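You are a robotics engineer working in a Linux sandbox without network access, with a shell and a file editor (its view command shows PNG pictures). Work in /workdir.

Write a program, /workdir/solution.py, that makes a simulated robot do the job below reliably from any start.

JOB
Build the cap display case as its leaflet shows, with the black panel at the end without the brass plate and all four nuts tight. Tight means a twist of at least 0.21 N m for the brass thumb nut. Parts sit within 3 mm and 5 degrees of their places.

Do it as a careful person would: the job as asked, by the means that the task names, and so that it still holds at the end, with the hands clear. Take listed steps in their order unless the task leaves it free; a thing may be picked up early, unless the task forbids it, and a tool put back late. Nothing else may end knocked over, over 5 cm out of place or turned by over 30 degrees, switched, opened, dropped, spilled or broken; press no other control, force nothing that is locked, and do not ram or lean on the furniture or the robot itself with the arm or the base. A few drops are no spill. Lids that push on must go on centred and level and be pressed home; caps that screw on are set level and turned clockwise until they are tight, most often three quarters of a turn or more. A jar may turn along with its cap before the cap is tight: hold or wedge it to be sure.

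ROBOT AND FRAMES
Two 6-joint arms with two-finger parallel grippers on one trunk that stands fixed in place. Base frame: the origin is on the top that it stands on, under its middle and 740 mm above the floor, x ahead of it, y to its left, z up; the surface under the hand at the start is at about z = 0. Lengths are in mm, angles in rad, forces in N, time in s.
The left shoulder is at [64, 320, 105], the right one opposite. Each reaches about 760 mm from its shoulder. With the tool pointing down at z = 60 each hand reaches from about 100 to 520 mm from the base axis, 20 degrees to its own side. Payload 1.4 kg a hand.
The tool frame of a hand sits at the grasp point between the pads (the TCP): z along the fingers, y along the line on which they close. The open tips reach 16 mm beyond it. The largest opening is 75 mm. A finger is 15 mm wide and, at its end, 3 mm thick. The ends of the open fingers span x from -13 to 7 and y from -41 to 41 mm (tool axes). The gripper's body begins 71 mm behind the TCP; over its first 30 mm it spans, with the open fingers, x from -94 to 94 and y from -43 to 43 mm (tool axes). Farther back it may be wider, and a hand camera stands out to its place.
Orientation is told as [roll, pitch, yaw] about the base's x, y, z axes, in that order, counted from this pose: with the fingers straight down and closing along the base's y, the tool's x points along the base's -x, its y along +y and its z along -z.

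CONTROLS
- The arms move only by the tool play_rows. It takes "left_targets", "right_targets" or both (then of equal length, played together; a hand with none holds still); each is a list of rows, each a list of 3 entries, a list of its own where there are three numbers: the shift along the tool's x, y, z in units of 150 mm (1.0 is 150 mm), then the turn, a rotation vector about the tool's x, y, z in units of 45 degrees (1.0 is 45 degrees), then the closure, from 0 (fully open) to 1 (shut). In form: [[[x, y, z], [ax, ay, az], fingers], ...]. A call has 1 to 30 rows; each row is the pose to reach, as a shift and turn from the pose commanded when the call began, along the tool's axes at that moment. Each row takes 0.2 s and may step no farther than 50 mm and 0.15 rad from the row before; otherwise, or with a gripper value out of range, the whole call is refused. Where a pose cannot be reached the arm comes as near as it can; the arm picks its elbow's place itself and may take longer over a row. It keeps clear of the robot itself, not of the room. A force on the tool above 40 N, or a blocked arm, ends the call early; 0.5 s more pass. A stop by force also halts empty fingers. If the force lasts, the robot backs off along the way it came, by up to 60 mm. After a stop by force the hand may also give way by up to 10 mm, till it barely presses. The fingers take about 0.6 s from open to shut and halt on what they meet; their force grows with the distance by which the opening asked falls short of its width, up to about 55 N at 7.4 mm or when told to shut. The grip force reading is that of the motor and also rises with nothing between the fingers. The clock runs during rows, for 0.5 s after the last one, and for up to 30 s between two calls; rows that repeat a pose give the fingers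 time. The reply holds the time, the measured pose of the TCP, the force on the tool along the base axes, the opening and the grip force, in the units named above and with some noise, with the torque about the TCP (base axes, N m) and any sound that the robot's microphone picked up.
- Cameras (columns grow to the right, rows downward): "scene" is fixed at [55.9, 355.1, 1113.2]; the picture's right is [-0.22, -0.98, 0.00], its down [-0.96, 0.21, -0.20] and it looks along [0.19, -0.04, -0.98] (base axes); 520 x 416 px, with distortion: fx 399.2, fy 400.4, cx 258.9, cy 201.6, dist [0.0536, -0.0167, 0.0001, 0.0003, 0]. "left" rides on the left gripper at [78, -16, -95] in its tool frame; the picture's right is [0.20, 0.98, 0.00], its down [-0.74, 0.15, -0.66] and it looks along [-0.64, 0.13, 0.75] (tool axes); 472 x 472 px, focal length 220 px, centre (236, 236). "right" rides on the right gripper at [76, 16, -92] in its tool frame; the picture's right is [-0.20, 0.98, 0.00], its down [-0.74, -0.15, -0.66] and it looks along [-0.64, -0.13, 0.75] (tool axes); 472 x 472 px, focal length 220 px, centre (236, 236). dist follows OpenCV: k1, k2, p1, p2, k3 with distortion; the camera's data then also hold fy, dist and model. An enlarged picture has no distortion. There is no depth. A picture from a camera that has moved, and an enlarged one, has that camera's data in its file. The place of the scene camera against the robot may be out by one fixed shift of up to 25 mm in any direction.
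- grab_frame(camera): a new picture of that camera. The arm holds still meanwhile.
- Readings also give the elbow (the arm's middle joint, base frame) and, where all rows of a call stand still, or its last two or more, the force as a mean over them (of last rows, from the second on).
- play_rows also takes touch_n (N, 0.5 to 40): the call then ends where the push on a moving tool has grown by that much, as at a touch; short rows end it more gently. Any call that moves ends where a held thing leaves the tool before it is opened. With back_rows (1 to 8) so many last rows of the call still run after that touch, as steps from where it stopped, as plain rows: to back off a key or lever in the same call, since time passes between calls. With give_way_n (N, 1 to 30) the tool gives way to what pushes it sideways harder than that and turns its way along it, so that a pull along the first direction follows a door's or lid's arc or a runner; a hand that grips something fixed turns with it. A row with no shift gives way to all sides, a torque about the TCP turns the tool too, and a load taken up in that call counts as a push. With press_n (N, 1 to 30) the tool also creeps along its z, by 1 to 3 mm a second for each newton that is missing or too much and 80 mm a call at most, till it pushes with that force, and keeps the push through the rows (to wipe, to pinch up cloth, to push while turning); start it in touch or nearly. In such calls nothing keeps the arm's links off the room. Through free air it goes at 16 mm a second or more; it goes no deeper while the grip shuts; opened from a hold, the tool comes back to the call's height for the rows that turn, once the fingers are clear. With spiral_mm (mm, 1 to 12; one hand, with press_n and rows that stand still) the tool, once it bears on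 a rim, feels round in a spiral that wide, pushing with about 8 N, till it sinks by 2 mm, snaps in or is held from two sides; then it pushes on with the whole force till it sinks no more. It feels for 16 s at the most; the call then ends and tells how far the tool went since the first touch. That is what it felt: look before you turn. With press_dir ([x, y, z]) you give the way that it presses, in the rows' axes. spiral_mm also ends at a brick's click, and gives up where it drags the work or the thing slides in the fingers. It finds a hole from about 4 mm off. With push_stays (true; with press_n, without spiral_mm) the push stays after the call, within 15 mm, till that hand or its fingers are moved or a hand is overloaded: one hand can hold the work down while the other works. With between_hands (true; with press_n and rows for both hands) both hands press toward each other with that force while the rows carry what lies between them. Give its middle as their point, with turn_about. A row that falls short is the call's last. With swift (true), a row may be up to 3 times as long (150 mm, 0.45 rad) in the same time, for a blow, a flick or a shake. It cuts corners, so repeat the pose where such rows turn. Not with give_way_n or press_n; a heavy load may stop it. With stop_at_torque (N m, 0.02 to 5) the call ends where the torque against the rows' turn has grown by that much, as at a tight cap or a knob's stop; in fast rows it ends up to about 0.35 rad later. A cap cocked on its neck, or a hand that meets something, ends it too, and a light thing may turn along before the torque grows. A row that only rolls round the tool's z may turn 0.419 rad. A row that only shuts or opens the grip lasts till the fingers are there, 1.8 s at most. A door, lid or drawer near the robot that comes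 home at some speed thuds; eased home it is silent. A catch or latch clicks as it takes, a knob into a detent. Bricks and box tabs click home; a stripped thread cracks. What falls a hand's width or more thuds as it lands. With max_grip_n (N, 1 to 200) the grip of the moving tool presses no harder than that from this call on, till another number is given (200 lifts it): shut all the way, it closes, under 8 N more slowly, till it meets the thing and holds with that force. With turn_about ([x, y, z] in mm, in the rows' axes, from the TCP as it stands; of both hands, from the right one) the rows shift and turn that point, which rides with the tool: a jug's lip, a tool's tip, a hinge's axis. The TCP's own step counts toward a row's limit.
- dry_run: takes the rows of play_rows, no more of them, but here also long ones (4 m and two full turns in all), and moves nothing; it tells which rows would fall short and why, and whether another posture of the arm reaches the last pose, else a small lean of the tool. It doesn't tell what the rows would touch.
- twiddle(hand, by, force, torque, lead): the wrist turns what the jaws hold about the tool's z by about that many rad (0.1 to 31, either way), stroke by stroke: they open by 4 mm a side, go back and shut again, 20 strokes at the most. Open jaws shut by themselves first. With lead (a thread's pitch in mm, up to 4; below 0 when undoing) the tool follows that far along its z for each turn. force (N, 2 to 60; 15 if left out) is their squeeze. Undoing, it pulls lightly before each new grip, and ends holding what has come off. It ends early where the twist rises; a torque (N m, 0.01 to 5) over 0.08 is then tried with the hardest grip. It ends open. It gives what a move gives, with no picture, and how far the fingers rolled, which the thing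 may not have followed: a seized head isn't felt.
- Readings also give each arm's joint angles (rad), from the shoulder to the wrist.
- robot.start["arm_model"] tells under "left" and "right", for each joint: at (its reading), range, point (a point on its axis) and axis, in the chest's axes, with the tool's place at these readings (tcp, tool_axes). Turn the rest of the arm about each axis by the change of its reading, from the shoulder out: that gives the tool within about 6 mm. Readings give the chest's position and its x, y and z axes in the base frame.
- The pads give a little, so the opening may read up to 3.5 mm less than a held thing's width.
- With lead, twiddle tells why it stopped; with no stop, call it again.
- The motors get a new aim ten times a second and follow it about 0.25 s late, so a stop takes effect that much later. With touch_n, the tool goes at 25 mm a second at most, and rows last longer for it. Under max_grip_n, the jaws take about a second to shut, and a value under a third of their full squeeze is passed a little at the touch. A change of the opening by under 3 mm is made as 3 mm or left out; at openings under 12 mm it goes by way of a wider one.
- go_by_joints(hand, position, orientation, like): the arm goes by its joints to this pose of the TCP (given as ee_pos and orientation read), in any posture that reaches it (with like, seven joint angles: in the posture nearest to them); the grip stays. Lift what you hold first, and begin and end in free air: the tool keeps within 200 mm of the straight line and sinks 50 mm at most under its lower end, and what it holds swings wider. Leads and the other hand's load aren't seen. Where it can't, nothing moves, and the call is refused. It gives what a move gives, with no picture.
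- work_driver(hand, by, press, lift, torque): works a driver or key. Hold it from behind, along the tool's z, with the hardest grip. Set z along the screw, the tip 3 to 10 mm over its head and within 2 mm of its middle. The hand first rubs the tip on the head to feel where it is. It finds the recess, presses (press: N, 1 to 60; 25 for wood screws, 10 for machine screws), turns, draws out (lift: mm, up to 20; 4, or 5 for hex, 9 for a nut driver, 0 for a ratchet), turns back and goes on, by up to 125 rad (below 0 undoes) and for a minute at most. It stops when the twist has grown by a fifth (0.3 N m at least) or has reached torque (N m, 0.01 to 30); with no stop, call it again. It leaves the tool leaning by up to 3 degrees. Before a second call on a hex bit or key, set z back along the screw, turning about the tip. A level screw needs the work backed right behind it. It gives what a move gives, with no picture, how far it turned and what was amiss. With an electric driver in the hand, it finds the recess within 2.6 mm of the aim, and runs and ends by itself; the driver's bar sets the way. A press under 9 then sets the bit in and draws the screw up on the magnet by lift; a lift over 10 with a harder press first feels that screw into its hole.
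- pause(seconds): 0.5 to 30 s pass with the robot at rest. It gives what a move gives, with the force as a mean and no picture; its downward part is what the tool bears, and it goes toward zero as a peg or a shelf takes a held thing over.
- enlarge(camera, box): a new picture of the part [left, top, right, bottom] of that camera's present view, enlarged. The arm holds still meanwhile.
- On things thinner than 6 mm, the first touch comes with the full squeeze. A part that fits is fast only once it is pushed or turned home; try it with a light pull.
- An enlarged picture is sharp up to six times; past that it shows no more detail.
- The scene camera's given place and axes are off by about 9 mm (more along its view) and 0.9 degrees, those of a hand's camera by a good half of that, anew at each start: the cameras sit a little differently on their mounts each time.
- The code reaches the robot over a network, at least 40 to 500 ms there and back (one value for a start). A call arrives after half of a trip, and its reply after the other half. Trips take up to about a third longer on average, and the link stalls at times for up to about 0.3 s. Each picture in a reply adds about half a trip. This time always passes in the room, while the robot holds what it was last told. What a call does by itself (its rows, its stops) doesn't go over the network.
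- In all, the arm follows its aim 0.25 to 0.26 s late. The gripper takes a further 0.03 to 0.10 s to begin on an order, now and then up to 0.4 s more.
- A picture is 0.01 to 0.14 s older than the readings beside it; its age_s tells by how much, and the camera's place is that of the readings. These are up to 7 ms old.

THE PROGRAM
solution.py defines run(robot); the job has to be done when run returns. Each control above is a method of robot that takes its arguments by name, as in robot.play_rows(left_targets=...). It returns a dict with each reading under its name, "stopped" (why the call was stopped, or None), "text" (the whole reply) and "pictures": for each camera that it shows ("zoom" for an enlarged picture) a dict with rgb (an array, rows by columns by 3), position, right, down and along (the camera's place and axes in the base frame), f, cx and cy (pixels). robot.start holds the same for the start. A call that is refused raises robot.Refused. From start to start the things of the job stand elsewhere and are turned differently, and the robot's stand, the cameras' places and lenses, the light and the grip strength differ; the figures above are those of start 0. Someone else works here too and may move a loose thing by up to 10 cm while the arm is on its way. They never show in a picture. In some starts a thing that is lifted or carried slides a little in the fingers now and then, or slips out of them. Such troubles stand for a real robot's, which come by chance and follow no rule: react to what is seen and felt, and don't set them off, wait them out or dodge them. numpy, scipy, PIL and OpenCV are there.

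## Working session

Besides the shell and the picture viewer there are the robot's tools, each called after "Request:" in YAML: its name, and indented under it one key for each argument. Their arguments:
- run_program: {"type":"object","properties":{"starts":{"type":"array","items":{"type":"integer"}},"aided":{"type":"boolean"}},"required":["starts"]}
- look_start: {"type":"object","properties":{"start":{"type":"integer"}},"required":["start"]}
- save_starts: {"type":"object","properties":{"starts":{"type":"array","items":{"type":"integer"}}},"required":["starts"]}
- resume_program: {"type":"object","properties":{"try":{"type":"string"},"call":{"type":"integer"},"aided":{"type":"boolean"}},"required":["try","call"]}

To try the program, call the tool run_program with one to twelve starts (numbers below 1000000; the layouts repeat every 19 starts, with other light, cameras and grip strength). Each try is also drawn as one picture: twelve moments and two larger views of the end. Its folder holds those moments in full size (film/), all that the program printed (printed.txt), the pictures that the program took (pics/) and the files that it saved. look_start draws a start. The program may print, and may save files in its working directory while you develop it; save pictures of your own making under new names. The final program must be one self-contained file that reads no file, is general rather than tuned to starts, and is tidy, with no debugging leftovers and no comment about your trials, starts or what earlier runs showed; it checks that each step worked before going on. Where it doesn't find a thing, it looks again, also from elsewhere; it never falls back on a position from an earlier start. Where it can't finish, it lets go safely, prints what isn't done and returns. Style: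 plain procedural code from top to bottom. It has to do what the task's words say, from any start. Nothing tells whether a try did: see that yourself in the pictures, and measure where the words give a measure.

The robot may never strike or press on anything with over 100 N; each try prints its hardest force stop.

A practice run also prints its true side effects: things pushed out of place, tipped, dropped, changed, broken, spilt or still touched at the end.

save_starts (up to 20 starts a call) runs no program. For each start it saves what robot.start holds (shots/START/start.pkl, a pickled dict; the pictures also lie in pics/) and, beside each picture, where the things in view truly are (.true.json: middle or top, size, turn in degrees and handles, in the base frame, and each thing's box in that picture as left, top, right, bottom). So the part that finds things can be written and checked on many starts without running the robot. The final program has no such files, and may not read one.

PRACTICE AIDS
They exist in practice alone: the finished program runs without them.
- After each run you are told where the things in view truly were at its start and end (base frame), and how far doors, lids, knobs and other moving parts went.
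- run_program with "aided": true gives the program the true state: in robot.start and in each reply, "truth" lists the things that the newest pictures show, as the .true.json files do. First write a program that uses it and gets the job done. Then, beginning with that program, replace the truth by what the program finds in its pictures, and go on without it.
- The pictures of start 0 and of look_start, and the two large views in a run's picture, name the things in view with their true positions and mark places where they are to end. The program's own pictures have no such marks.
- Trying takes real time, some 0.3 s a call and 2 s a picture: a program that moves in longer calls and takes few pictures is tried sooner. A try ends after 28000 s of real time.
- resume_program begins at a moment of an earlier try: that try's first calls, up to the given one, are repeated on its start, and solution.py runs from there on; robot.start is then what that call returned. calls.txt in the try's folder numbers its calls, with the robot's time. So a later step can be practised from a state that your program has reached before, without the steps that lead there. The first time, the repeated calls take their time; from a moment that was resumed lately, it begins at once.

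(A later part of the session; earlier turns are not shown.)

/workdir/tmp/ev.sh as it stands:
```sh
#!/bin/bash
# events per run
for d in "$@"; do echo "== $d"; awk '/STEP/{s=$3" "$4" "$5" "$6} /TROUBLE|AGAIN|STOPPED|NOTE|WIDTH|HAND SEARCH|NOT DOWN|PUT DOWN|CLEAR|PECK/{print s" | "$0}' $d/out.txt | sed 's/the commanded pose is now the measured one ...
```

```bash
cd /workdir; cat src/p8.py
```

```text
# ---------------------------------------------------------------- taking and putting

def tops_but(job, thing):
    return np.vstack([apply(other['pose'], other['kind']['tops']) for other in job['things'] if other is not thing])


def close_in(arm, goal):
    """Comes down the last stretch with open fingers."""
    glide(arm, up(14) @ goal, 10, rest=1)
    trim(arm)
    settle(arm, goal, 1.2)


def hover(arm, thing, grasp, opening):
    """Brings the open hand over a thing for a last look that it is still there."""
    kind = thing['kind']
    set_grip(arm, opening)
    go_to(arm, up(45) @ thing['pose'] @ grasp)
    shot = shoot(arm, portions(kind, thing['pose']))
    T, agree, _ = fit([shot], kind['shape'], thing['pose'], [*np.divide(kind['lean'], 6), 0.01, 1.2, 1.2, 0.2], (6, 4, 3, 2, 1.5))
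    check('hover', kind, T, agree, [shot], thing['pose'])
    if agree < kind['sure'] - 0.15:
        raise Trouble(f"the {kind['name']} is no longer in its place")
    thing['pose'] = T


def holds(arm, width):
    return arm['grip'] == 1 and max(width - 4.5, 0.8) < arm['width'] < width + 2


def check_hold(arm, kind):
    if not holds(arm, kind['width']):
        log('WIDTH', arm['width'])
        raise Trouble(f"the {kind['name']} is not in the fingers")


def grip_thing(arm, thing, grasp):
    hover(arm, thing, grasp, thing['kind']['opening'])
    close_in(arm, thing['pose'] @ grasp)
    set_grip(arm, 0)
    log('gripped', arm['width'], six_of(inv(thing['pose'] @ grasp) @ tool_now(arm)) * [57, 57, 57, 1, 1, 1])
    check_hold(arm, thing['kind'])


def take(arm, thing, grasp):
    """Grips a thing and lifts it off."""
    kind = thing['kind']
    grip_thing(arm, thing, grasp)
    arm['thing'], arm['held'] = thing, inv(grasp)
    arm['bias'] = arm['bias'] + give(arm, arm['aim'], apply(arm['held'], kind['box'].mean(0)), [0, 0, kind['weight']])
    glide(arm, up(30) @ thing['pose'] @ grasp, 6, rest=1)
    log('lifted', (tool_now(arm) - tool_aim(arm))[:3, 3], arm['force'], arm['width'])
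    check_hold(arm, kind)
    trim(arm)


def let_go(arm, opening):
    relax(arm)
    set_grip(arm, opening)
    arm['thing'] = None
    glide(arm, up(30) @ tool_aim(arm), 8)


def haul(arm, goal):
    """Pulls what the fingers hold along the table, leading the joints more and more till it follows."""
    for _ in range(30):
        left = (goal - tool_now(arm))[:2, 3]
        if norm(left) < 3.5:
            return
        if norm(arm['force']) > 28:
            break
        trim(arm, 1)
        arm['aim'] = arm['q']
        glide(arm, shift(*-left * max(1 - 18 / norm(left), 0), 0) @ goal, 8, rest=1)
    log('haul', left, tool_now(arm)[2, 3] - goal[2, 3], arm['bias'] * 1000, arm['force'], arm['torque'])
    raise Trouble('it does not slide')


def shot_at_case(job, arm, close_ups):
    """A shot whose camera's place is put right by where the case shows in it."""
    shot, case = shoot(arm, close_ups), job['case']['pose']
    seen, agree = best_fit([shot], job['case']['kind'], case, [0.002] * 3 + [1.2] * 3, (5, 3, 2, 1.5))
    check('case_' + arm['hand'], job['case']['kind'], seen, agree, [shot], case)
    return dict(shot, eye=case @ inv(seen) @ shot['eye'])


def look_at_load(job, arms, targets):
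    """Finds how the first arm holds its load, as these arms' cameras show it against the case."""
    kind, guess = arms[0]['thing']['kind'], tool_now(arms[0]) @ arms[0]['held']
    close_ups = [target + corners((-20, 20), (-20, 20), (-15, 20)) for target in targets] + portions(kind, guess)
    shots = [shot_at_case(job, arm, close_ups) for arm in arms]
    T, agree = best_fit(shots, kind, guess, [0.02] * 3 + [2] * 3, (8, 5, 3, 2, 1.5))
    check('held', kind, T, agree, shots, guess)
    if len(shots) > 1: log('own', (best_fit(shots[:1], kind, guess, [0.02] * 3 + [2] * 3, (8, 5, 3, 2, 1.5))[0] - T)[:3, 3])
    arms[0]['held'] = inv(tool_now(arms[0])) @ T


def bring_over(job, arm, seat, entry, tips, watchers=()):
    """Brings the load over its seat.  Gives the tool's pose with the load seated, and its tips in the tool's frame."""
    go_to(arm, up(entry + 12) @ seat @ inv(arm['held']))
    trim(arm)
    settle(arm, up(entry + 8) @ seat @ inv(arm['held']), 2)
    check_hold(arm, arm['thing']['kind'])
    if entry:
        look_at_load(job, [arm, *watchers], apply(up(entry) @ seat, tips))
    return seat @ inv(arm['held']), apply(arm['held'], tips)


def height_over(arm, seated, tips):
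    """How high these points of the tool are over their places when the tool is at seated."""
    return (apply(tool_now(arm), tips) - apply(seated, tips))[:, 2]


def displaced(seated, tips, moves):
    """The tool's pose seated, changed so that its points tips make these moves (as nearly as they can)."""
    points = apply(seated, tips)
    middle, moves = points.mean(0), np.broadcast_to(moves, points.shape)
    levers = np.vstack([np.cross(lever, np.eye(3)) for lever in points - middle])
    turn = np.linalg.lstsq(levers, (moves - moves.mean(0)).ravel(), rcond=None)[0]
    return shift(*middle + moves.mean(0)) @ pose(rot(turn)) @ shift(*-middle) @ seated


def stir(arm, seated, tips, radius):
    """Presses the held thing down lightly, moves it round in a circle and turns it to and fro."""
    level, middle = up(height_over(arm, seated, tips).mean() - 1.5) @ seated, apply(seated, tips).mean(0)
    twist, path = radius / (norm(tips - tips.mean(0)).max() + 60), []
    for turn in np.linspace(0, 4 * np.pi, 26):
        part = min(turn / 2, 1, 2 * np.pi - turn / 2)
        move = flat(*(middle + rz(turn) @ [radius * part, 0, 0])[:2], part * twist * np.sin(1.5 * turn))
        path.append(joints_for(arm, move @ shift(*-middle[:2], 0) @ level))
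    play(arm, path, give(arm, arm['q'], tips.mean(0), [0, 0, -3.5]))


def lower(arm, seated, tips, low, patience=5):
    """Lowers the held thing till it is at most low over its seat, stirring it where it stalls.  Tells whether it got there."""
    stalls = 0
    while True:
        height = height_over(arm, seated, tips).max()
        log('lower %.1f' % height, (apply(tool_now(arm), tips) - apply(seated, tips)).round(1).tolist()[:2], arm['force'], arm['width'])
        if height < low:
            return True
        glide(arm, up(max(height - 24, low - 6)) @ seated, 3 if height < low + 10 else 5, rest=1)
        if height_over(arm, seated, tips).max() > max(height - 1.5, low):
            stalls += 1
            if stalls > patience:
                return False
            log('STIR', stalls, height_over(arm, seated, tips))
            stir(arm, seated, tips, 2 + stalls)


def feed(arm, seated, tips, entry, depth):
    """Lowers the load by depth onto the rod or peg that ends at entry; where it stalls, tries a little beside."""
    ahead = rz(yaw_of(seated @ pose(DOWN)))
    for aside in (-0.3, 0, 0), (-1.8, 0, 0), (1.2, 0, 0), (-0.6, 1.2, 0), (-0.6, -1.2, 0):
        beside = shift(*ahead @ aside) @ seated
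        settle(arm, up(entry + 3) @ beside, 0.5 if len(tips) == 1 else 1, tips)
        if lower(arm, beside, tips, entry - depth, 1):
            return
        log('PECK', aside)
    raise Trouble('it does not go on')


def thread_panel(arm, seated, tips, entry):
    """Feeds a panel's far corner into its slot, and then the near one."""
    along = seated[:3, :3] @ (tips[0] - tips[1]) / norm(tips[0] - tips[1])
    axes = np.array([along, np.cross([0, 0, 1], along), [0, 0, 1]])

    def corners_now():
        return (apply(tool_now(arm), tips) - apply(seated, tips)) @ axes.T - [0, 0, entry]

    def held_at(ahead, sides, heights):
        return displaced(seated, tips, np.c_[[ahead] * 2, sides, np.add(heights, entry)] @ axes)

    def sweep(ahead, swings, heights):
        turns = np.linspace(0, 2 * np.pi, int(4 * max(swings)) + 5)
        play(arm, [joints_for(arm, held_at(ahead, np.sin(turn) * np.array(swings), heights)) for turn in turns])

    def drops(corner, ahead, sides, heights):
        glide(arm, held_at(ahead, sides, heights), 3, rest=1)
        log('corner', corner, sides, corners_now().round(1).tolist(), arm['force'])
        if corners_now()[corner, 2] > -3.5:
            sweep(ahead, (5 - 5 * corner, 5), heights)
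            log('swept', corners_now().round(1).tolist(), arm['force'])
        return corners_now()[corner, 2] < -3.5

    for ahead, side in (-1, 0), (-2, 0), (-3, 1.2), (-3, -1.2):
        settle(arm, held_at(ahead, (side, side), (3, 14)), 0.6, tips[:1])
        if drops(0, ahead, (side, side), (-8, 3)):
            break
    else:
        raise Trouble('the panel does not go into its far slot')
    for side in 0, 0, 1.2, -1.2:
        glide(arm, held_at(1, (0, side), (-9, 4)), 3)
        sweep(3.5, (2.5, 0), (-9, 4))
        ahead, far_side, _ = corners_now()[0]
        log('pushed', corners_now().round(1).tolist(), arm['force'])
        settle(arm, held_at(ahead, (far_side, side), (-9, 3)), 0.7, tips[1:])
        if drops(1, ahead + 2, (far_side, side), (-13, -8)):
            return
    raise Trouble('the panel does not go into its near slot')


def thread(job, arm, seat, entry, tips):
    """Brings the load's tips onto their rods or into their slots, which begin at entry over the seat."""
    panel = len(tips) == 2
    seated, tips = bring_over(job, arm, seat, entry, tips, [job['right']] * panel)
    if entry and panel:
        thread_panel(arm, seated, tips, entry)
    elif entry:
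        feed(arm, seated, tips, entry, 4.5)


def keep_trying(arm, action):
    """Does something with the load in the hand, again where it fails while the load is still there."""
    for left in 2, 1, 0:
        try:
            return action()
        except Trouble as trouble:
            log('AGAIN', trouble)
            if not left or not holds(arm, arm['thing']['kind']['width']):
                raise


def carry(job, arm, thing, seat, lift, entry, tips):
    """Takes a thing and puts it at seat.  Its points tips have to be threaded from entry over the seat on."""
    kind, tops = thing['kind'], tops_but(job, thing)
    worth, grasp, seat = choose_grasp(arm, kind, thing['pose'], seat, tops, lift, entry + 8)
    log('grasp', kind['name'], '%.2f tilt %.0f' % (worth, np.arccos(-grasp[2, 2]) / DEG))
    take(arm, thing, grasp)
    tips = tips[np.argsort(-apply(arm['held'], tips)[:, 2])]
    keep_trying(arm, lambda: thread(job, arm, seat, entry, tips))
    thing['pose'] = seat
    angle = ease_of_putting(arm, kind, seat @ inv(arm['held']), tops, entry + 8)[1]
    if angle:
        lower(arm, seat @ inv(arm['held']), apply(arm['held'], tips), entry / 2 + 4)
        set_grip(arm, 0, 10)
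        glide(arm, pivoted(tool_aim(arm), angle), 8, rest=2)
        set_grip(arm, 0)
        arm['held'] = inv(pivoted(inv(arm['held']), angle))
    if not lower(arm, seat @ inv(arm['held']), apply(arm['held'], tips), 4.5):
        log('NOT DOWN')
    let_go(arm, kind['opening'])


def put_down(arm):
    """Sets what the hand still holds back on its place, as far down as it goes, and opens the hand."""
    thing = arm['thing']
    if thing and holds(arm, thing['kind']['width']):
        seated, foot = thing['pose'] @ inv(arm['held']), apply(arm['held'], [thing['kind']['box'].mean(0)])
        try:
            if norm((tool_aim(arm) - seated)[:2, 3]) > 12:
                go_to(arm, up(60) @ seated)
                trim(arm)
                settle(arm, up(55) @ seated, 0.7, foot)
            lower(arm, seated, foot, 4.5)
        except Trouble as trouble:
            log('PUT DOWN', trouble)
    if arm['grip'] == 1:
        let_go(arm, min(arm['width'] + 20, 75))
    rise(arm)


def confirm(job, arm, thing):
    """Checks in a picture, and if in doubt in more, that a thing sits where it was put."""
    kind, seat = thing['kind'], thing['pose']

    def in_place(T):
        return norm((inv(seat) @ T)[:3, 3] * [kind['width'] > 5, 1, 1]) < 4
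    shot = shot_at_case(job, arm, portions(kind, seat))
    T, agree, _ = fit([shot], kind['shape'], seat, [0.004] * 3 + [1.5] * 3, (4, 3, 2, 1.5))
    check('confirm', kind, T, agree, [shot], seat)
    if agree > kind['sure'] and in_place(T):
        return
    T = locate(arm, dict(kind, changes=[[up(z) for z in (4, 8, 12, 16)]]), seat, 8)
    if T is None or not in_place(T):
        thing['pose'] = seat if T is None else T
        raise Trouble(f"the {kind['name']} does not sit in its place")


# ---------------------------------------------------------------- screwing

def best_stroke(arm, seat, tops):
    """The tilt, and the first and last heading, with which the hand swings farthest round a rod."""
    headings = np.arctan2(*(seat[:3, 3] - shoulder(arm['hand']))[1::-1]) + np.arange(55, -56, -5) * DEG
    strokes = []
    for tilt in np.arange(15, 41, 5) * DEG:
        easy = [ease(arm, seat @ nut_grasp(tilt, heading), tops, 20) > 0.06 for heading in headings]
        labels, count = ndimage.label(easy)
        strokes += [(tilt, *headings[labels == k + 1][[0, -1]]) for k in range(count)]
    if not strokes:
        raise Trouble('the rod is out of reach')
    return max(strokes, key=lambda stroke: stroke[1] - stroke[2] - 0.6 * stroke[0])


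def swing(arm, nut_place, tilt, start, end):
    """Swings the hand round the nut's axis from one heading to another."""
    headings = np.linspace(start, end, int(abs(end - start) / 0.135) + 2)
    play(arm, [joints_for(arm, nut_place @ nut_grasp(tilt, heading)) for heading in [*headings[1:], end]])


def set_nut(job, arm, seat):
    """Sets the held nut on the tip of its rod and feels that the rod holds it sideways."""
    seated, tips = bring_over(job, arm, seat, ROD_TOP - seat[2, 3], np.zeros((1, 3)), [job['right']])
    feed(arm, seated, tips, ROD_TOP - seat[2, 3], 2.2)
    level, places = up(height_over(arm, seated, tips)[0]) @ seated, []
    for side in 7, -7, 0:
        glide(arm, level @ shift(0, side, 0), 4, rest=1)
        places.append(apply(tool_now(arm), tips)[0])
    log('captive', norm(places[0] - places[1]), np.array(places) - apply(seated, tips))
    if norm(places[0] - places[1]) > 8:
        raise Trouble('the nut does not sit on its rod')


def screw_down(arm, nut, seat, tilt, heading, first, last):
    """Turns a nut down its rod: in whole strokes with a light grip, then bit by bit till the twist says that it is tight."""
    while nut['turns'] < 2 * THREAD_TURNS:
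        place = up(max(THREAD_TURNS - nut['turns'], 0)) @ seat
        near_end = nut['turns'] > THREAD_TURNS - 0.9
        set_grip(arm, 0, 200 if near_end else 15)
        check_hold(arm, NUT)
        headings = np.linspace(heading, last, int((heading - last) / (7 * DEG)) + 2 if near_end else 2)
        twists = []
        for start, end in zip(headings, headings[1:]):
            nut['turns'] += (start - end) / (2 * np.pi)
            swing(arm, place, tilt, start, end)
            twists.append(arm['torque'][2])
            if near_end and arm['torque'][2] > 0.46:
                log('tight', '%.2f' % nut['turns'], np.array(twists), arm['width'])
                return
        log('stroke', '%.2f' % nut['turns'], (tool_now(arm) @ inv(nut_grasp(tilt, last)))[:3, 3] - seat[:3, 3], np.array(twists), arm['width'])
        set_grip(arm, 38)
        swing(arm, place, tilt, last, first)
        trim(arm, 0.4)
        heading = first
    raise Trouble('the nut does not get tight')
```

```bash
cd /workdir; cat src/p9.py
```

```text
# ---------------------------------------------------------------- finding the parts

PLINTH_AREA, LID_AREA, NUT_AREA = (220, 430, 60, 400), (200, 460, -260, 160), (60, 660, -440, 140)
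POST_AREA, BLOCK_AREA, PANEL_AREA = (20, 450, 400, 780), (280, 680, 420, 800), (180, 500, 300, 680)


def loose(job, *kinds):
    return [thing for thing in job['things'] if any(thing['kind'] is kind for kind in kinds) and not thing.get('built')]


def learn_errors(job, arm):
    """Finds the plinth and learns the arm's errors from pictures of it."""
    for guess in candidates(job, arm, PLINTH, PLINTH_AREA, 1):
        points = apply(guess, corners((-150, 0, 150), (-100, 0, 100), (PLINTH_TOP,)))
        shots = look_round(arm, points, 20, portions(PLINTH, guess))
        case = calibrate(arm, shots, guess)
        log('cal', arm['hand'], np.array(DEV['cal']), guess[:2, 3], yaw_of(guess) / DEG, None if case is None else np.r_[case[:2, 3], yaw_of(case) / DEG], arm['fault'][:6])
        if case is None: keep('cal_' + arm['hand'], shots)
        else:
            arm['lookouts'] = lookouts(arm)
            return case
    raise Trouble('the plinth is not to be seen clearly')


def plate_end(arm, case):
    """Tells at which end of the plinth the brass plate is: -1 for the near one, 1 for the far one."""
    spots = apply(case, corners((-164.5,), np.linspace(-60, 60, 25), (11, 15, 19)))
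    behind = np.array([inv(eye @ case)[0, 3] for eye in arm['lookouts'][1]])
    shots = look_round(arm, spots, 3, among=behind < max(np.percentile(behind, 4), -270))
    yellow, known = top_view(shots, NUT['tint'], spots.reshape(25, 3, 3))
    contrast = yellow[7:18].mean() - (yellow[:4].mean() + yellow[21:].mean()) / 2
    log('plate', contrast, known.mean())
    keep('plate', shots)
    if not known.all():
        raise Trouble("the plinth's end is not to be seen")
    return -1 if contrast > 0.1 else 1


def get_ready(job):
    """Learns the errors of both arms and of the scene camera, and where the plinth is."""
    left, right = job['left'], job['right']
    for arm in left, right:
        if 'lookouts' not in arm:
            play(arm, [arm['q'] - [0, 0.5 * part, 0, 0, 0, 0] for part in eased(8)])
            restart_command(arm)
            arm['lookouts'] = lookouts(arm)
    case = job['case']['pose'] = learn_errors(job, left)
    DEV['frame'] = case.copy()
    job['plate'] = plate_end(left, case)
    park(left)
    shots = overview(job, PLINTH, near(case, 40))
    for guess in likely_places(shots, PLINTH, near(case, 70), 1):
        seen, agree, _ = fit(shots, PLINTH['shape'], guess, [0.015, 0.015, 0.05, 10, 10, 25], (14, 10, 7, 5, 3, 2))
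        check('scene', PLINTH, seen, agree, shots, case)
        job['scene camera'] = case @ inv(seen) @ job['scene camera']
    right['fault'][:6] = six_of(case @ inv(learn_errors(job, right)) @ nudge(right['fault'][:6]))
    right['lookouts'] = lookouts(right)


def find_case(job):
    """Looks where the plinth is now, and takes all that is built on it to have moved along."""
    arm, kind, before = job['left'], job['case']['kind'], job['case']['pose']
    park(job['right'])
    T = locate(arm, kind, before)
    if T is None:
        T = search(job, arm, kind, near(before, 120), 1, yaw_of(before))[0]
    for thing in job['things']:
        if thing.get('built'):
            thing['pose'] = flat(*T[:2, 3], yaw_of(T)) @ inv(before) @ thing['pose']


def find(job, arm, kind, area, count, yaw=0.0, allowed=lambda T: True):
    """Looks whether the loose ones of so many parts are where they were, and searches the area for the others."""
    old = [thing for thing in loose(job, kind) if 'turns' not in thing]
    rest = [thing for thing in job['things'] if not any(thing is other for other in old)]
    seen = [T for T in (locate(arm, kind, thing['pose']) for thing in old) if T is not None and allowed(T)]
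    found = search(job, arm, kind, area, count - sum(thing['kind'] is kind for thing in rest), yaw, allowed, seen)
    job['things'] = rest + [dict(kind=kind, pose=T) for T in found]


def find_posts(job):
    find(job, job['left'], POST, POST_AREA, 4)


def find_block(job):
    find(job, job['left'], BLOCK, BLOCK_AREA, 1)


def find_panels(job):
    """Finds the long panels first, and then the small ones in the other slots of the same rack."""
    find(job, job['left'], LONG, PANEL_AREA, 2)
    longs = [panel['pose'] for panel in loose(job, LONG)]

    def fits(T):
        (x, _), gap = (inv(longs[0]) @ T)[:2, 3], min(abs((inv(long) @ T)[1, 3]) for long in longs)
        in_rack = gap > 20 and abs(x) < 20 and abs(wrap(yaw_of(T) - yaw_of(longs[0]), np.pi)) < 0.07
        return in_rack or T[2, 3] > PLINTH_TOP + PANEL_HEIGHT - 5
    for kind in SHORT, BLACK:
        find(job, job['left'], kind, near(longs[0], 140), 1, yaw_of(longs[0]), fits)


def find_lid(job):
    park(job['left'])
    find(job, job['right'], LID, LID_AREA, 1)


def the_lid(job):
    return next(thing for thing in job['things'] if thing['kind'] is LID)


def find_nuts(job):
    park(job['left'])
    find(job, job['right'], NUT, NUT_AREA, 4, allowed=lambda T: norm((T - the_lid(job)['pose'])[:2, 3]) > 25)


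def find_parts(job):
    for finder in find_posts, find_block, find_panels, find_lid, find_nuts:
        finder(job)


# ---------------------------------------------------------------- making room

WORK_PLACE, LID_PLACE = flat(301, 99, 13 * DEG), flat(352, -156, 8 * DEG)


def on_lid(lid_pose, nut):
    """Whether a nut lies on the lid, clear of its knob and its holes."""
    x, y, z = (inv(lid_pose) @ nut['pose'])[:3, 3]
    return abs(x) < 120 and abs(y) < 85 and z > -5 and np.hypot(x, y) > 55


def gather_nuts(job):
    """Lays the nuts on the lid, which will bring them within the left hand's reach."""
    lid, nuts = the_lid(job)['pose'], [nut for nut in loose(job, NUT) if 'turns' not in nut]
    places = [lid @ shift(*spot) for spot in corners((-60, 60), (-48, 48), (LID_THICK,))]
    for nut in nuts:
        if not on_lid(lid, nut):
            place = max(places, key=lambda T: min(min(norm((T - other['pose'])[:2, 3]), 60) for other in nuts))
            carry(job, job['right'], nut, place, 40, 0, np.zeros((1, 3)))


def lid_moved(job, start):
    """Takes the nuts on the lid to have come along with it from start."""
    for nut in loose(job, NUT):
        if on_lid(start, nut):
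            nut['pose'] = the_lid(job)['pose'] @ inv(start) @ nut['pose']


def slide_lid(job):
    arm, lid = job['right'], the_lid(job)
    gather_nuts(job)
    grasp = choose_grasp(arm, dict(LID, fold=1), lid['pose'], LID_PLACE, tops_but(job, lid), 40, 40)[1]
    grip_thing(arm, lid, grasp)
    start = lid['pose']
    haul(arm, pose(start[:3, :3], LID_PLACE[:3, 3]) @ grasp)
    glide(arm, LID_PLACE @ grasp, 8, rest=1)
    let_go(arm, LID['opening'])
    T = locate(arm, LID, LID_PLACE)
    lid['pose'] = LID_PLACE if T is None else T
    lid_moved(job, start)
    if T is None:
        raise Trouble('the lid is not where it was slid to')


def drag_plinth(job, handle, thickness, move):
    """Drags the plinth by its peg or a rod; handle is the point of it for the pads."""
    arm, case = job['left'], job['case']
    start, way = apply(case['pose'], handle), np.arctan2(move[1], move[0])
    grips = [pointing(start, tilt * DEG, way + side) @ shift(*-PADS) for tilt in (0, 10, 20) for side in (np.pi / 2, -np.pi / 2)]
    tops = tops_but(job, case)
    grip = max(grips, key=lambda T: min(ease(arm, T, tops, 50), ease(arm, shift(*move, 0) @ T, tops, 50), 0.15) - T[2, 2])
    log('drag', handle, move, 'tilt', np.arccos(-grip[2, 2]) / DEG, ease(arm, grip, tops, 50))
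    grasp = inv(case['pose']) @ grip
    hover(arm, case, grasp, 36)
    close_in(arm, case['pose'] @ grasp)
    set_grip(arm, 0)
    log('gripped', arm['width'])
    if not holds(arm, thickness):
        raise Trouble('the plinth is not in the fingers')
    haul(arm, shift(*move, 0) @ grip)
    lever = (start - case['pose'][:3, 3])[:2]
    turn = (lever[0] * move[1] - lever[1] * move[0]) / (135 ** 2 + lever @ lever)
    case['pose'] = flat(*apply(tool_now(arm), PADS)[:2], yaw_of(case['pose']) + turn) @ shift(-handle[0], -handle[1], 0)
    let_go(arm, 36)
    find_case(job)


def move_plinth(job):
    """Brings the plinth to where the left hand reaches all four rods from above."""
    pivot = np.array([80.0, 54.0, 0.0])
    park(job['right'])
    for _ in range(8):
        case = job['case']['pose']
        off, turn = (apply(WORK_PLACE, pivot) - apply(case, pivot))[:2], wrap(yaw_of(WORK_PLACE) - yaw_of(case))
        log('plinth', six_of(inv(WORK_PLACE) @ case) * [57, 57, 57, 1, 1, 1], off, turn / DEG)
        if norm(apply(case, PLINTH['tops'])[:, :2] - apply(WORK_PLACE, PLINTH['tops'])[:, :2]).max() < 9:
            return
        if norm(off) > 6 + 60 * abs(turn):
            drag_plinth(job, (-job['plate'] * PEG_OFFSET, 0, 35), 12.0, off)
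        else:
            rod = (*RODS[2], 118)
            turned = case @ shift(*pivot) @ flat(0, 0, turn) @ shift(*-pivot)
            drag_plinth(job, rod, 5.5, (apply(turned, rod) - apply(case, rod))[:2] + off)
    raise Trouble('the plinth does not come to a place where the arm reaches all of it')


# ---------------------------------------------------------------- building

def build_in(job, arm, kind, seat, lift, entry, tips):
    """Puts a part at its seat on the plinth; one that is there already but not down is taken up again."""
    seat, things = job['case']['pose'] @ seat, loose(job, kind)
    begun = [thing for thing in things if norm((thing['pose'] - seat)[:2, 3]) < 12]
    thing = max(begun or things, key=lambda thing: choose_grasp(arm, kind, thing['pose'], seat, tops_but(job, thing), lift, entry + 8)[0])
    if begun and thing['pose'][2, 3] - seat[2, 3] < entry - 50:
        lift, entry = 30, 0
    carry(job, arm, thing, seat, lift, entry, np.array(tips, float))
    confirm(job, arm, thing)
    thing['built'] = True


def put_block(job):
    build_in(job, job['left'], BLOCK, flat(-job['plate'] * PEG_OFFSET, 0, 0, PLINTH_TOP), 40, 18, [(0, 0, 0)])


def put_post(job, rod):
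    build_in(job, job['left'], POST, flat(*rod, 0, POST_TOP), 70, 142, [(0, 0, -POST_HEIGHT)])


def watch(arm):
    """Turns the right hand's camera on the case, for a second view of what the left hand holds."""
    rise(arm)
    travel(arm, joints_for(arm, pointing((240, -170, 310), 55 * DEG, 70 * DEG)))


def put_panel(job, kind, seat):
    half = kind['box'][:, 0].max()
    job['case']['kind'] = POSTED
    watch(job['right'])
    build_in(job, job['left'], kind, up(PLINTH_TOP + PANEL_HEIGHT) @ seat, 130, 120, corners((-half, half), (0,), (-PANEL_HEIGHT,)))


def put_end_panel(job, kind):
    end = job['plate'] * (-1 if kind is BLACK else 1)
    put_panel(job, kind, flat(146 * end, 0, np.pi / 2))


def put_lid(job):
    park(job['left'])
    gather_nuts(job)
    start = the_lid(job)['pose']
    try:
        build_in(job, job['right'], LID, up(POST_TOP), 170, ROD_TOP - POST_TOP, [(*rod, 0) for rod in RODS])
    finally:
        lid_moved(job, start)
    job['case']['kind'] = COVERED


def put_nut(job, rod):
    """Takes a nut from the lid, sets it on the rod and turns it tight."""
    arm, seat = job['left'], flat(*apply(job['case']['pose'], (*rod, 0))[:2], 0, POST_TOP + LID_THICK)
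    gather_nuts(job)
    watch(job['right'])
    nut = min(loose(job, NUT), key=lambda nut: norm((nut['pose'] - seat)[:3, 3]))
    tops = tops_but(job, nut)
    tilt, first, last = best_stroke(arm, seat, tops)
    watched_from = np.arctan2(*(seat - lens_at(job['right'], job['right']['q']))[1::-1, 3])
    heading = max(np.linspace(first, last, 9)[:-2], key=lambda heading: min(abs(np.sin(heading - watched_from)), 0.8))
    log('stroke', np.array([tilt, heading, first, last]) / DEG)
    if 'turns' in nut:
        goal = up(max(THREAD_TURNS - nut['turns'], 0)) @ seat @ nut_grasp(tilt, heading)
        set_grip(arm, NUT['opening'])
        go_to(arm, up(30) @ goal)
        close_in(arm, goal)
    else:
        turn = max(np.linspace(-1.5, 1.5, 21), key=lambda turn: ease(
            arm, flat(*nut['pose'][:2, 3], turn, seat[2, 3]) @ nut_grasp(tilt, heading), tops, 40) - abs(turn) / 50)
        nut['pose'] = flat(*nut['pose'][:2, 3], turn, seat[2, 3])
        take(arm, nut, nut_grasp(tilt, heading))
        keep_trying(arm, lambda: set_nut(job, arm, seat))
        nut['pose'], nut['turns'], arm['thing'] = seat, 0.0, None
    screw_down(arm, nut, seat, tilt, heading, first, last)
    let_go(arm, NUT['opening'])
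    confirm(job, arm, nut)
    nut['built'] = True


def plan():
    """The steps in their order: what each does, its function and arguments, and how its parts are found again."""
    steps = [('finding the plinth', get_ready, (), ()), ('finding the parts', find_parts, (), ()),
             ('gathering the nuts', gather_nuts, (), (find_lid, find_nuts)),
             ('sliding the lid aside', slide_lid, (), (find_lid, find_nuts)),
             ('setting the plinth ready', move_plinth, (), (find_case,)),
             ('the cap block', put_block, (), (find_case, find_block))]
    steps += [('a post', put_post, (RODS[k],), (find_case, find_posts)) for k in (0, 3, 1, 2)]
    steps += [(f"the {kind['name']}", put_end_panel, (kind,), (find_case, find_panels)) for kind in (SHORT, BLACK)]
    steps += [('a long panel', put_panel, (LONG, flat(0, y)), (find_case, find_panels)) for y in (-98, 98)]
    steps += [('the lid', put_lid, (), (find_case, find_lid, find_nuts))]
    return steps + [('a nut', put_nut, (RODS[k],), (find_case, find_nuts)) for k in (0, 1, 2, 3)]


def clear_hands(job):
    for arm in job['left'], job['right']:
        for _ in range(3):
            try:
                put_down(arm)
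                park(arm)
                break
            except Trouble as trouble:
                log('CLEAR', trouble)


def attempt(job, step, arguments, finders):
    """Does a step, looking anew after each failure.  Gives what went wrong in the end, or None."""
    problem = None
    for _ in range(4):
        try:
            for finder in finders if problem else ():
                finder(job)
            step(job, *arguments)
            return None
        except Trouble as trouble:
            log('TROUBLE', trouble)
            problem = str(trouble)
            if DEV.get('halt'): return problem
            clear_hands(job)
    return problem


def run(robot):
    robot = Proxy(robot)
    job = {}
    if not RESUME:
        case = dict(kind=PLINTH, pose=None, built=True)
        job = {'left': new_arm(robot, 'left'), 'right': new_arm(robot, 'right'), 'case': case, 'things': [case],
               'scene camera': camera_pose(robot.start['pictures']['scene'])}
    first = restore(job, robot)
    steps = plan()
    for k, (name, step, arguments, finders) in enumerate(steps):
        if k < first: continue
        log('STEP', k, name)
        problem = attempt(job, step, arguments, finders)
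        if problem:
            print(f"Not done: {', '.join(name for name, *_ in steps[k:])}, as {problem}.")
            break
        checkpoint(job, k + 1)
    else:
        print('The case is built and its four nuts are tight.')
    clear_hands(job)
    finish()
```

```bash
cd /workdir; tmp/ev.sh runs/027_start{2,4,5,7,8,9,10} | head -230
```

```text
== runs/027_start2
== runs/027_start4
0 finding the plinth | [94] TROUBLE the plinth's end is not to be seen
0 finding the plinth | [182] TROUBLE the plinth's end is not to be seen
0 finding the plinth | [271] TROUBLE the plinth's end is not to be seen
0 finding the plinth | [360] TROUBLE the plinth's end is not to be seen
== runs/027_start5
0 finding the plinth | [92] TROUBLE the plinth's end is not to be seen
0 finding the plinth | [181] TROUBLE the plinth's end is not to be seen
== runs/027_start7
4 setting the plinth | [616] NOTE left hand out of reach, approached as far as the arm can row 14 (row 14: joint 4 at its end (1 is at the shoulder); short by 5.0 mm and 
4 setting the plinth | [618] NOTE left hand out of reach, approached as far as the arm can row 2 (row 2: joint 4 at its end (1 is at the shoulder); short by 4.0 mm and 0.
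14 the lid  | [1109] PECK (-0.3, 0, 0)
14 the lid  | [1117] PECK (-1.8, 0, 0)
14 the lid  | [1125] PECK (1.2, 0, 0)
14 the lid  | [1140] PECK (-0.6, 1.2, 0)
14 the lid  | [1158] PECK (-0.6, -1.2, 0)
14 the lid  | [1158] AGAIN it does not go on
14 the lid  | [1175] PECK (-0.3, 0, 0)
14 the lid  | [1189] PECK (-1.8, 0, 0)
14 the lid  | [1199] PECK (1.2, 0, 0)
14 the lid  | [1218] PECK (-0.6, 1.2, 0)
14 the lid  | [1237] PECK (-0.6, -1.2, 0)
14 the lid  | [1237] AGAIN it does not go on
15 a nut  | [1320] PECK (-0.3, 0, 0)
15 a nut  | [1332] PECK (-1.8, 0, 0)
15 a nut  | [1340] PECK (1.2, 0, 0)
15 a nut  | [1354] PECK (-0.6, 1.2, 0)
15 a nut  | [1361] PECK (-0.6, -1.2, 0)
15 a nut  | [1361] AGAIN it does not go on
15 a nut  | [1378] PECK (-0.3, 0, 0)
15 a nut  | [1397] PECK (-1.8, 0, 0)
15 a nut  | [1405] PECK (1.2, 0, 0)
15 a nut  | [1424] PECK (-0.6, 1.2, 0)
15 a nut  | [1441] PECK (-0.6, -1.2, 0)
15 a nut  | [1441] AGAIN it does not go on
15 a nut  | [1467] PECK (-0.3, 0, 0)
15 a nut  | [1477] PECK (-1.8, 0, 0)
15 a nut  | [1483] PECK (1.2, 0, 0)
15 a nut  | [1489] PECK (-0.6, 1.2, 0)
15 a nut  | [1495] PECK (-0.6, -1.2, 0)
15 a nut  | [1495] AGAIN it does not go on
15 a nut  | [1495] TROUBLE it does not go on
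16 a nut  | [1762] PECK (-0.3, 0, 0)
16 a nut  | [1781] PECK (-1.8, 0, 0)
16 a nut  | [1792] AGAIN the nut does not sit on its rod
16 a nut  | [1813] PECK (-0.3, 0, 0)
16 a nut  | [1824] PECK (-1.8, 0, 0)
16 a nut  | [1832] PECK (1.2, 0, 0)
16 a nut  | [1841] PECK (-0.6, 1.2, 0)
16 a nut  | [1850] PECK (-0.6, -1.2, 0)
16 a nut  | [1850] AGAIN it does not go on
16 a nut  | [1877] PECK (-0.3, 0, 0)
16 a nut  | [1893] PECK (-1.8, 0, 0)
16 a nut  | [1913] NOTE heard thud
16 a nut  | [1932] WIDTH 19.4
16 a nut  | [1932] TROUBLE the nut is not in the fingers
16 a nut  | [1978] WIDTH 5.3
16 a nut  | [1978] TROUBLE the nut is not in the fingers
16 a nut  | [2024] WIDTH 5.3
16 a nut  | [2024] TROUBLE the nut is not in the fingers
16 a nut  | [2070] WIDTH 5.3
16 a nut  | [2070] TROUBLE the nut is not in the fingers
== runs/027_start8
2 gathering the nuts | [429] STOPPED play_rows stopped in row 5 (right hand): the held thing left the tool; 
2 gathering the nuts | [429] NOTE heard thud
2 gathering the nuts | [430] AGAIN the arm was stopped in row 5 (right hand): the held thing left the tool; 
2 gathering the nuts | [430] TROUBLE the arm was stopped in row 5 (right hand): the held thing left the tool; 
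7 a post  | [790] STOPPED play_rows stopped in row 19 (left hand): the held thing left the tool; 
7 a post  | [790] NOTE heard thud
7 a post  | [791] AGAIN the arm was stopped in row 19 (left hand): the held thing left the tool; 
7 a post  | [791] TROUBLE the arm was stopped in row 19 (left hand): the held thing left the tool; 
7 a post  | [892] HAND SEARCH post 8
7 a post  | [966] HAND SEARCH post 14
7 a post  | [1043] TROUBLE the post is not to be seen
7 a post  | [1140] HAND SEARCH post 8
7 a post  | [1207] HAND SEARCH post 14
7 a post  | [1284] TROUBLE the post is not to be seen
7 a post  | [1379] HAND SEARCH post 8
7 a post  | [1453] HAND SEARCH post 14
7 a post  | [1529] TROUBLE the post is not to be seen
== runs/027_start9
0 finding the plinth | [179] HAND SEARCH plinth 8
7 a post  | [811] PECK (-0.3, 0, 0)
9 a post  | [924] PECK (-0.3, 0, 0)
9 a post  | [932] PECK (-1.8, 0, 0)
9 a post  | [950] PECK (1.2, 0, 0)
9 a post  | [968] PECK (-0.6, 1.2, 0)
9 a post  | [986] PECK (-0.6, -1.2, 0)
9 a post  | [986] AGAIN it does not go on
9 a post  | [1003] PECK (-0.3, 0, 0)
9 a post  | [1016] PECK (-1.8, 0, 0)
9 a post  | [1035] PECK (1.2, 0, 0)
9 a post  | [1052] PECK (-0.6, 1.2, 0)
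9 a post  | [1071] PECK (-0.6, -1.2, 0)
9 a post  | [1071] AGAIN it does not go on
9 a post  | [1094] PECK (-0.3, 0, 0)
9 a post  | [1113] PECK (-1.8, 0, 0)
9 a post  | [1131] PECK (1.2, 0, 0)
9 a post  | [1169] TROUBLE the post does not sit in its place
9 a post  | [1260] HAND SEARCH post 8
9 a post  | [1325] HAND SEARCH post 14
9 a post  | [1402] TROUBLE the post is not to be seen
9 a post  | [1479] HAND SEARCH post 8
9 a post  | [1544] HAND SEARCH post 14
9 a post  | [1620] TROUBLE the post is not to be seen
9 a post  | [1699] HAND SEARCH post 8
9 a post  | [1763] HAND SEARCH post 14
9 a post  | [1821] TROUBLE the post is not to be seen
== runs/027_start10
1 finding the parts | [372] HAND SEARCH nut 8
4 setting the plinth | [554] NOTE left hand out of reach, approached as far as the arm can row 18 (row 18: joint 4 at its end (1 is at the shoulder); short by 3.0 mm and 
4 setting the plinth | [556] NOTE left hand out of reach, approached as far as the arm can row 4 (row 4: joint 4 at its end (1 is at the shoulder); short by 5.0 mm and 0.
6 a post  | [712] PECK (-0.3, 0, 0)
6 a post  | [731] PECK (-1.8, 0, 0)
12 a long panel | [1059] AGAIN the panel does not go into its near slot
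12 a long panel | [1120] NOT DOWN
12 a long panel | [1137] TROUBLE the long panel does not sit in its place
12 a long panel | [1258] HAND SEARCH long panel 8
12 a long panel | [1337] HAND SEARCH long panel 14
12 a long panel | [1485] AGAIN the panel does not go into its far slot
12 a long panel | [1550] NOTE left hand out of reach, approached as far as the arm can row 5 (row 5: joint 4 at its end (1 is at the shoulder); short by 4.0 mm and 0.017 
12 a long panel | [1574] TROUBLE the long panel does not sit in its place
12 a long panel | [1697] HAND SEARCH long panel 8
12 a long panel | [1789] HAND SEARCH long panel 14
12 a long panel | [1891] TROUBLE the long panel is not to be seen
12 a long panel | [2009] HAND SEARCH long panel 8
12 a long panel | [2098] HAND SEARCH long panel 14
12 a long panel | [2202] TROUBLE the long panel is not to be seen
```

```bash
cd /workdir; cat lab.py tmp/v.py; grep -h "plate\|\] cal " runs/027_start*/out.txt | cut -c1-200; ls runs/027_start2 | head -30
```

```text
import sys,pickle,glob,time
sys.path.insert(0,'/workdir')
import numpy as np,cv2
from PIL import Image
np.set_printoptions(precision=2,suppress=True,linewidth=200)
def load_src(*names):
    g={}
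    for n in names: exec(compile(open(f'/workdir/src/{n}.py').read(),f'/workdir/src/{n}.py','exec'),g)
    return g
def load(run):
    L=pickle.load(open(f'/workdir/runs/{run}/log.pkl','rb'))
    for l in L:
        for p in l['pics']: p['rgb']=cv2.imdecode(p['rgb'],1)
    return L
def bright(rgb,g=0.7): return np.ascontiguousarray((255*(rgb/255)**g).astype('uint8'))
def grid(ims,cols,out='/workdir/tmp/a.png',flip=True,scale=1):
    ims=[i if i.ndim==3 else np.dstack([i]*3) for i in ims]
    h=max(i.shape[0] for i in ims);w=max(i.shape[1] for i in ims)
    M=Image.new('RGB',(w*cols,h*((len(ims)+cols-1)//cols)))
    for k,i in enumerate(ims): M.paste(Image.fromarray(np.ascontiguousarray(i[::-1,::-1] if flip else i)),(k%cols*w,k//cols*h))
    if scale!=1: M=M.resize((int(M.width*scale),int(M.height*scale)),Image.LANCZOS)
    M.save(out)
RUNS=['010_start0','010_start8']+['011_start%d'%i for i in(1,3,4,9,11,17)]
def arms_shots(G,L,faults=None):
    arms={}
    for l in L:
        h=l['hand']
        arm=arms.setdefault(h,dict(hand=h,lens=l['lens'],fault=np.zeros(18) if faults is None else faults[h],load=np.zeros((0,3))))
        arm['width']=l['width'];arm['q']=l['q'].copy();arm['q'][0]=l['motor']-.0023*l['way'][0]
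        l['shot']=G['new_shot'](arm,l['pics'])
    return arms
def truths(L):
    t={}
    for l in L:
        for x in l['truth']:
            if all(np.hypot(*np.subtract(x['centre'],y['centre'])[:2])>3 for y in t.get(x['name'],[])): t.setdefault(x['name'],[]).append(x)
    return t
def overlay(G,shot,k,items,g=.7):
    p=shot['pictures'][k];im=bright(p['rgb'],g)
    for model,T in items:
        C=G['inv'](shot['eye'])@T;P,_=G['visible_edges'](model,G['inv'](C)[:3,3]);c=G['apply'](C,P)
        for u,v in np.round(G['project'](p,c[G['in_sight'](shot,c,p)])).astype(int): im[v,u]=(0,255,0)
    return im
def truth_map(G,t,case):
    p=t['case plinth'][0];M=case@G['inv'](G['flat'](p['centre'][0],p['centre'][1],np.radians(p['yaw']+90)))
    return lambda x,z=0.:M@G['flat'](x['centre'][0],x['centre'][1],np.radians(x['yaw']),z)

def unpack(f):
    d=pickle.load(open(f,'rb'))
    for s in d['shots']:
        for p in s['pictures']: p['rgb']=cv2.imdecode(p['rgb'],1)
        h,w=s['pictures'][0]['rgb'].shape[:2]
        s['hidden']=np.unpackbits(s['hidden'])[:h*w].reshape(h,w)>0
    return d
ALL=('p1','dev','p2','p3','p4','p5','p6','p7')
import sys; sys.path.insert(0,'/workdir')
from lab import *
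G=load_src(*ALL)
K=G['kinds']()
ims=[]
for f in sys.argv[1:]:
    d=unpack(f)
    for s in d['shots']:
        for k in range(len(s['pictures'])):
            ims.append(overlay(G,s,k,[(K[d['kind']]['shape'],d['T'])]) if 'kind' in d else bright(s['pictures'][k]['rgb']))
grid(ims[:12],min(len(ims),3))
[89] cal left [0.91 0.67] [316. 232.] 0.0 [335.43 209.13   0.27] [ 0.   -0.01  0.   -0.    0.   -0.21]
[95] plate 0.341891457420006 1.0
[179] cal right [0.81 0.67] [340. 208.] 0.0 [330.49 211.55   0.68] [ 0.   -0.02 -0.    0.   -0.   -1.72]
[87] cal left [0.89 0.84] [340. 184.] 0.0 [353.86 213.01   1.15] [-0.   -0.02 -0.   -0.   -0.    2.08]
[93] plate 0.22823452223661134 1.0
[178] cal right [0.82 0.73] [356. 216.] 2.0 [351.65 208.48   0.61] [ 0.   -0.01  0.    0.    0.    1.41]
[87] cal left [0.9  0.59] [332. 160.] 0.0 [332.2  160.    -2.24] [-0.   -0.01  0.   -0.    0.   -1.57]
[93] plate 0.41180000718869436 1.0
[178] cal right [0.88 0.65] [336. 160.] -2.0 [331.18 160.31  -2.43] [-0.   -0.01  0.    0.   -0.   -5.37]
[87] cal left [0.91 0.44] [320. 204.] -2.0 [346.4  214.91  -0.98] [ 0.   -0.02 -0.   -0.   -0.   -1.15]
[93] plate 0.3358027726621008 1.0
[178] cal right [0.88 0.49] [352. 216.] -2.0 [346.72 207.19  -1.87] [ 0.   -0.02  0.    0.    0.   -2.16]
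[87] cal left [0.86 0.54] [336. 232.] -2.0 [331.95 220.24  -2.2 ] [-0.   -0.01  0.    0.    0.   -1.85]
[93] plate 0.3314856597084538 1.0
[86] cal left [0.86 0.49] [364. 244.] 0.0 [335.53 220.73   2.09] [-0.   -0.01 -0.    0.    0.    0.02]
[93] plate 0.35609299969208774 1.0
[177] cal right [0.87 0.77] [340. 220.] 2.0 [311.44 223.57   2.4 ] [ 0.01 -0.02 -0.    0.   -0.   -2.81]
[87] cal left [0.9  0.87] [312. 236.] -4.0 [329.34 266.87  -2.34] [-0.   -0.01 -0.   -0.   -0.    4.55]
[94] plate 0.0 0.0
[176] cal left [0.9  0.92] [312. 236.] -4.0 [328.72 266.68  -2.48] [-0.   -0.01 -0.   -0.   -0.    3.4 ]
[182] plate -0.023863613598129774 0.41333333333333333
[265] cal left [0.88 0.7 ] [312. 236.] -4.0 [328.02 266.32  -2.58] [-0.   -0.01 -0.   -0.   -0.    1.83]
[271] plate 0.34752858928562463 0.92
[353] cal left [0.88 0.96] [312. 236.] -4.0 [328.06 266.01  -2.59] [ 0.   -0.01 -0.   -0.   -0.    1.93]
[360] plate -0.3897736980810106 0.48
[86] cal left [0.85 0.62] [288. 228.] -2.0 [309.22 208.36  -3.28] [ 0.   -0.01  0.   -0.    0.   -0.96]
[92] plate 0.03586714871422894 0.4
[175] cal left [0.85 0.63] [288. 228.] -2.0 [309.53 208.73  -3.2 ] [-0.   -0.02  0.   -0.    0.    0.29]
[181] plate 0.5017290326152182 0.88
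[263] cal left [0.85 0.55] [288. 228.] -2.0 [308.98 208.97  -3.14] [ 0.   -0.01  0.   -0.    0.   -1.54]
[269] plate 0.30132777872901556 1.0
[353] cal right [0.91 0.57] [312. 208.] -4.0 [310.29 215.47  -2.81] [-0.   -0.02 -0.    0.   -0.   -3.02]
[88] cal left [0.88 0.6 ] [360. 188.] -2.0 [344.52 203.33  -0.92] [ 0.   -0.02 -0.    0.   -0.   -1.03]
[94] plate 0.40344484559869803 1.0
[177] cal right [0.86 0.56] [348. 204.] -2.0 [344.89 202.49  -1.14] [ 0.   -0.02 -0.    0.    0.   -3.33]
[87] cal left [0.88 0.68] [380. 188.] -2.0 [344.48 204.31  -0.44] [-0.   -0.02 -0.    0.   -0.    5.29]
[93] plate 0.32841428963621166 1.0
[176] cal right [0.88 0.65] [348. 204.] 0.0 [330.59 184.1   -2.42] [-0.   -0.02  0.    0.    0.   -4.27]
[86] cal left [0.88 0.51] [348. 256.] 0.0 [332.89 258.23   0.1 ] [-0.   -0.02 -0.    0.   -0.   -2.43]
[93] plate 0.3810327669094996 1.0
[176] cal right [0.85 0.78] [336. 260.] 0.0 [340.87 260.18   0.36] [-0.   -0.01 -0.   -0.   -0.   -3.86]
[87] cal left [0.85 0.68] [376. 224.] 2.0 [316.12 211.76   0.35] [ 0.   -0.02 -0.    0.    0.   -2.86]
[93] plate 0.359775086238658 1.0
[179] cal right [0.29 0.92] [320. 212.] 0.0 None [0. 0. 0. 0. 0. 0.]
[276] cal right [0.9  0.68] [344. 248.] 2.0 [315.58 215.73   0.66] [-0.   -0.02  0.    0.    0.   -6.35]
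calls.txt
film
film.png
k0007_over_plinth.pkl
k0093_plate.pkl
k0096_scene_plinth.pkl
k0097_over_plinth.pkl
out.txt
pics
printed.txt
solution.py
```

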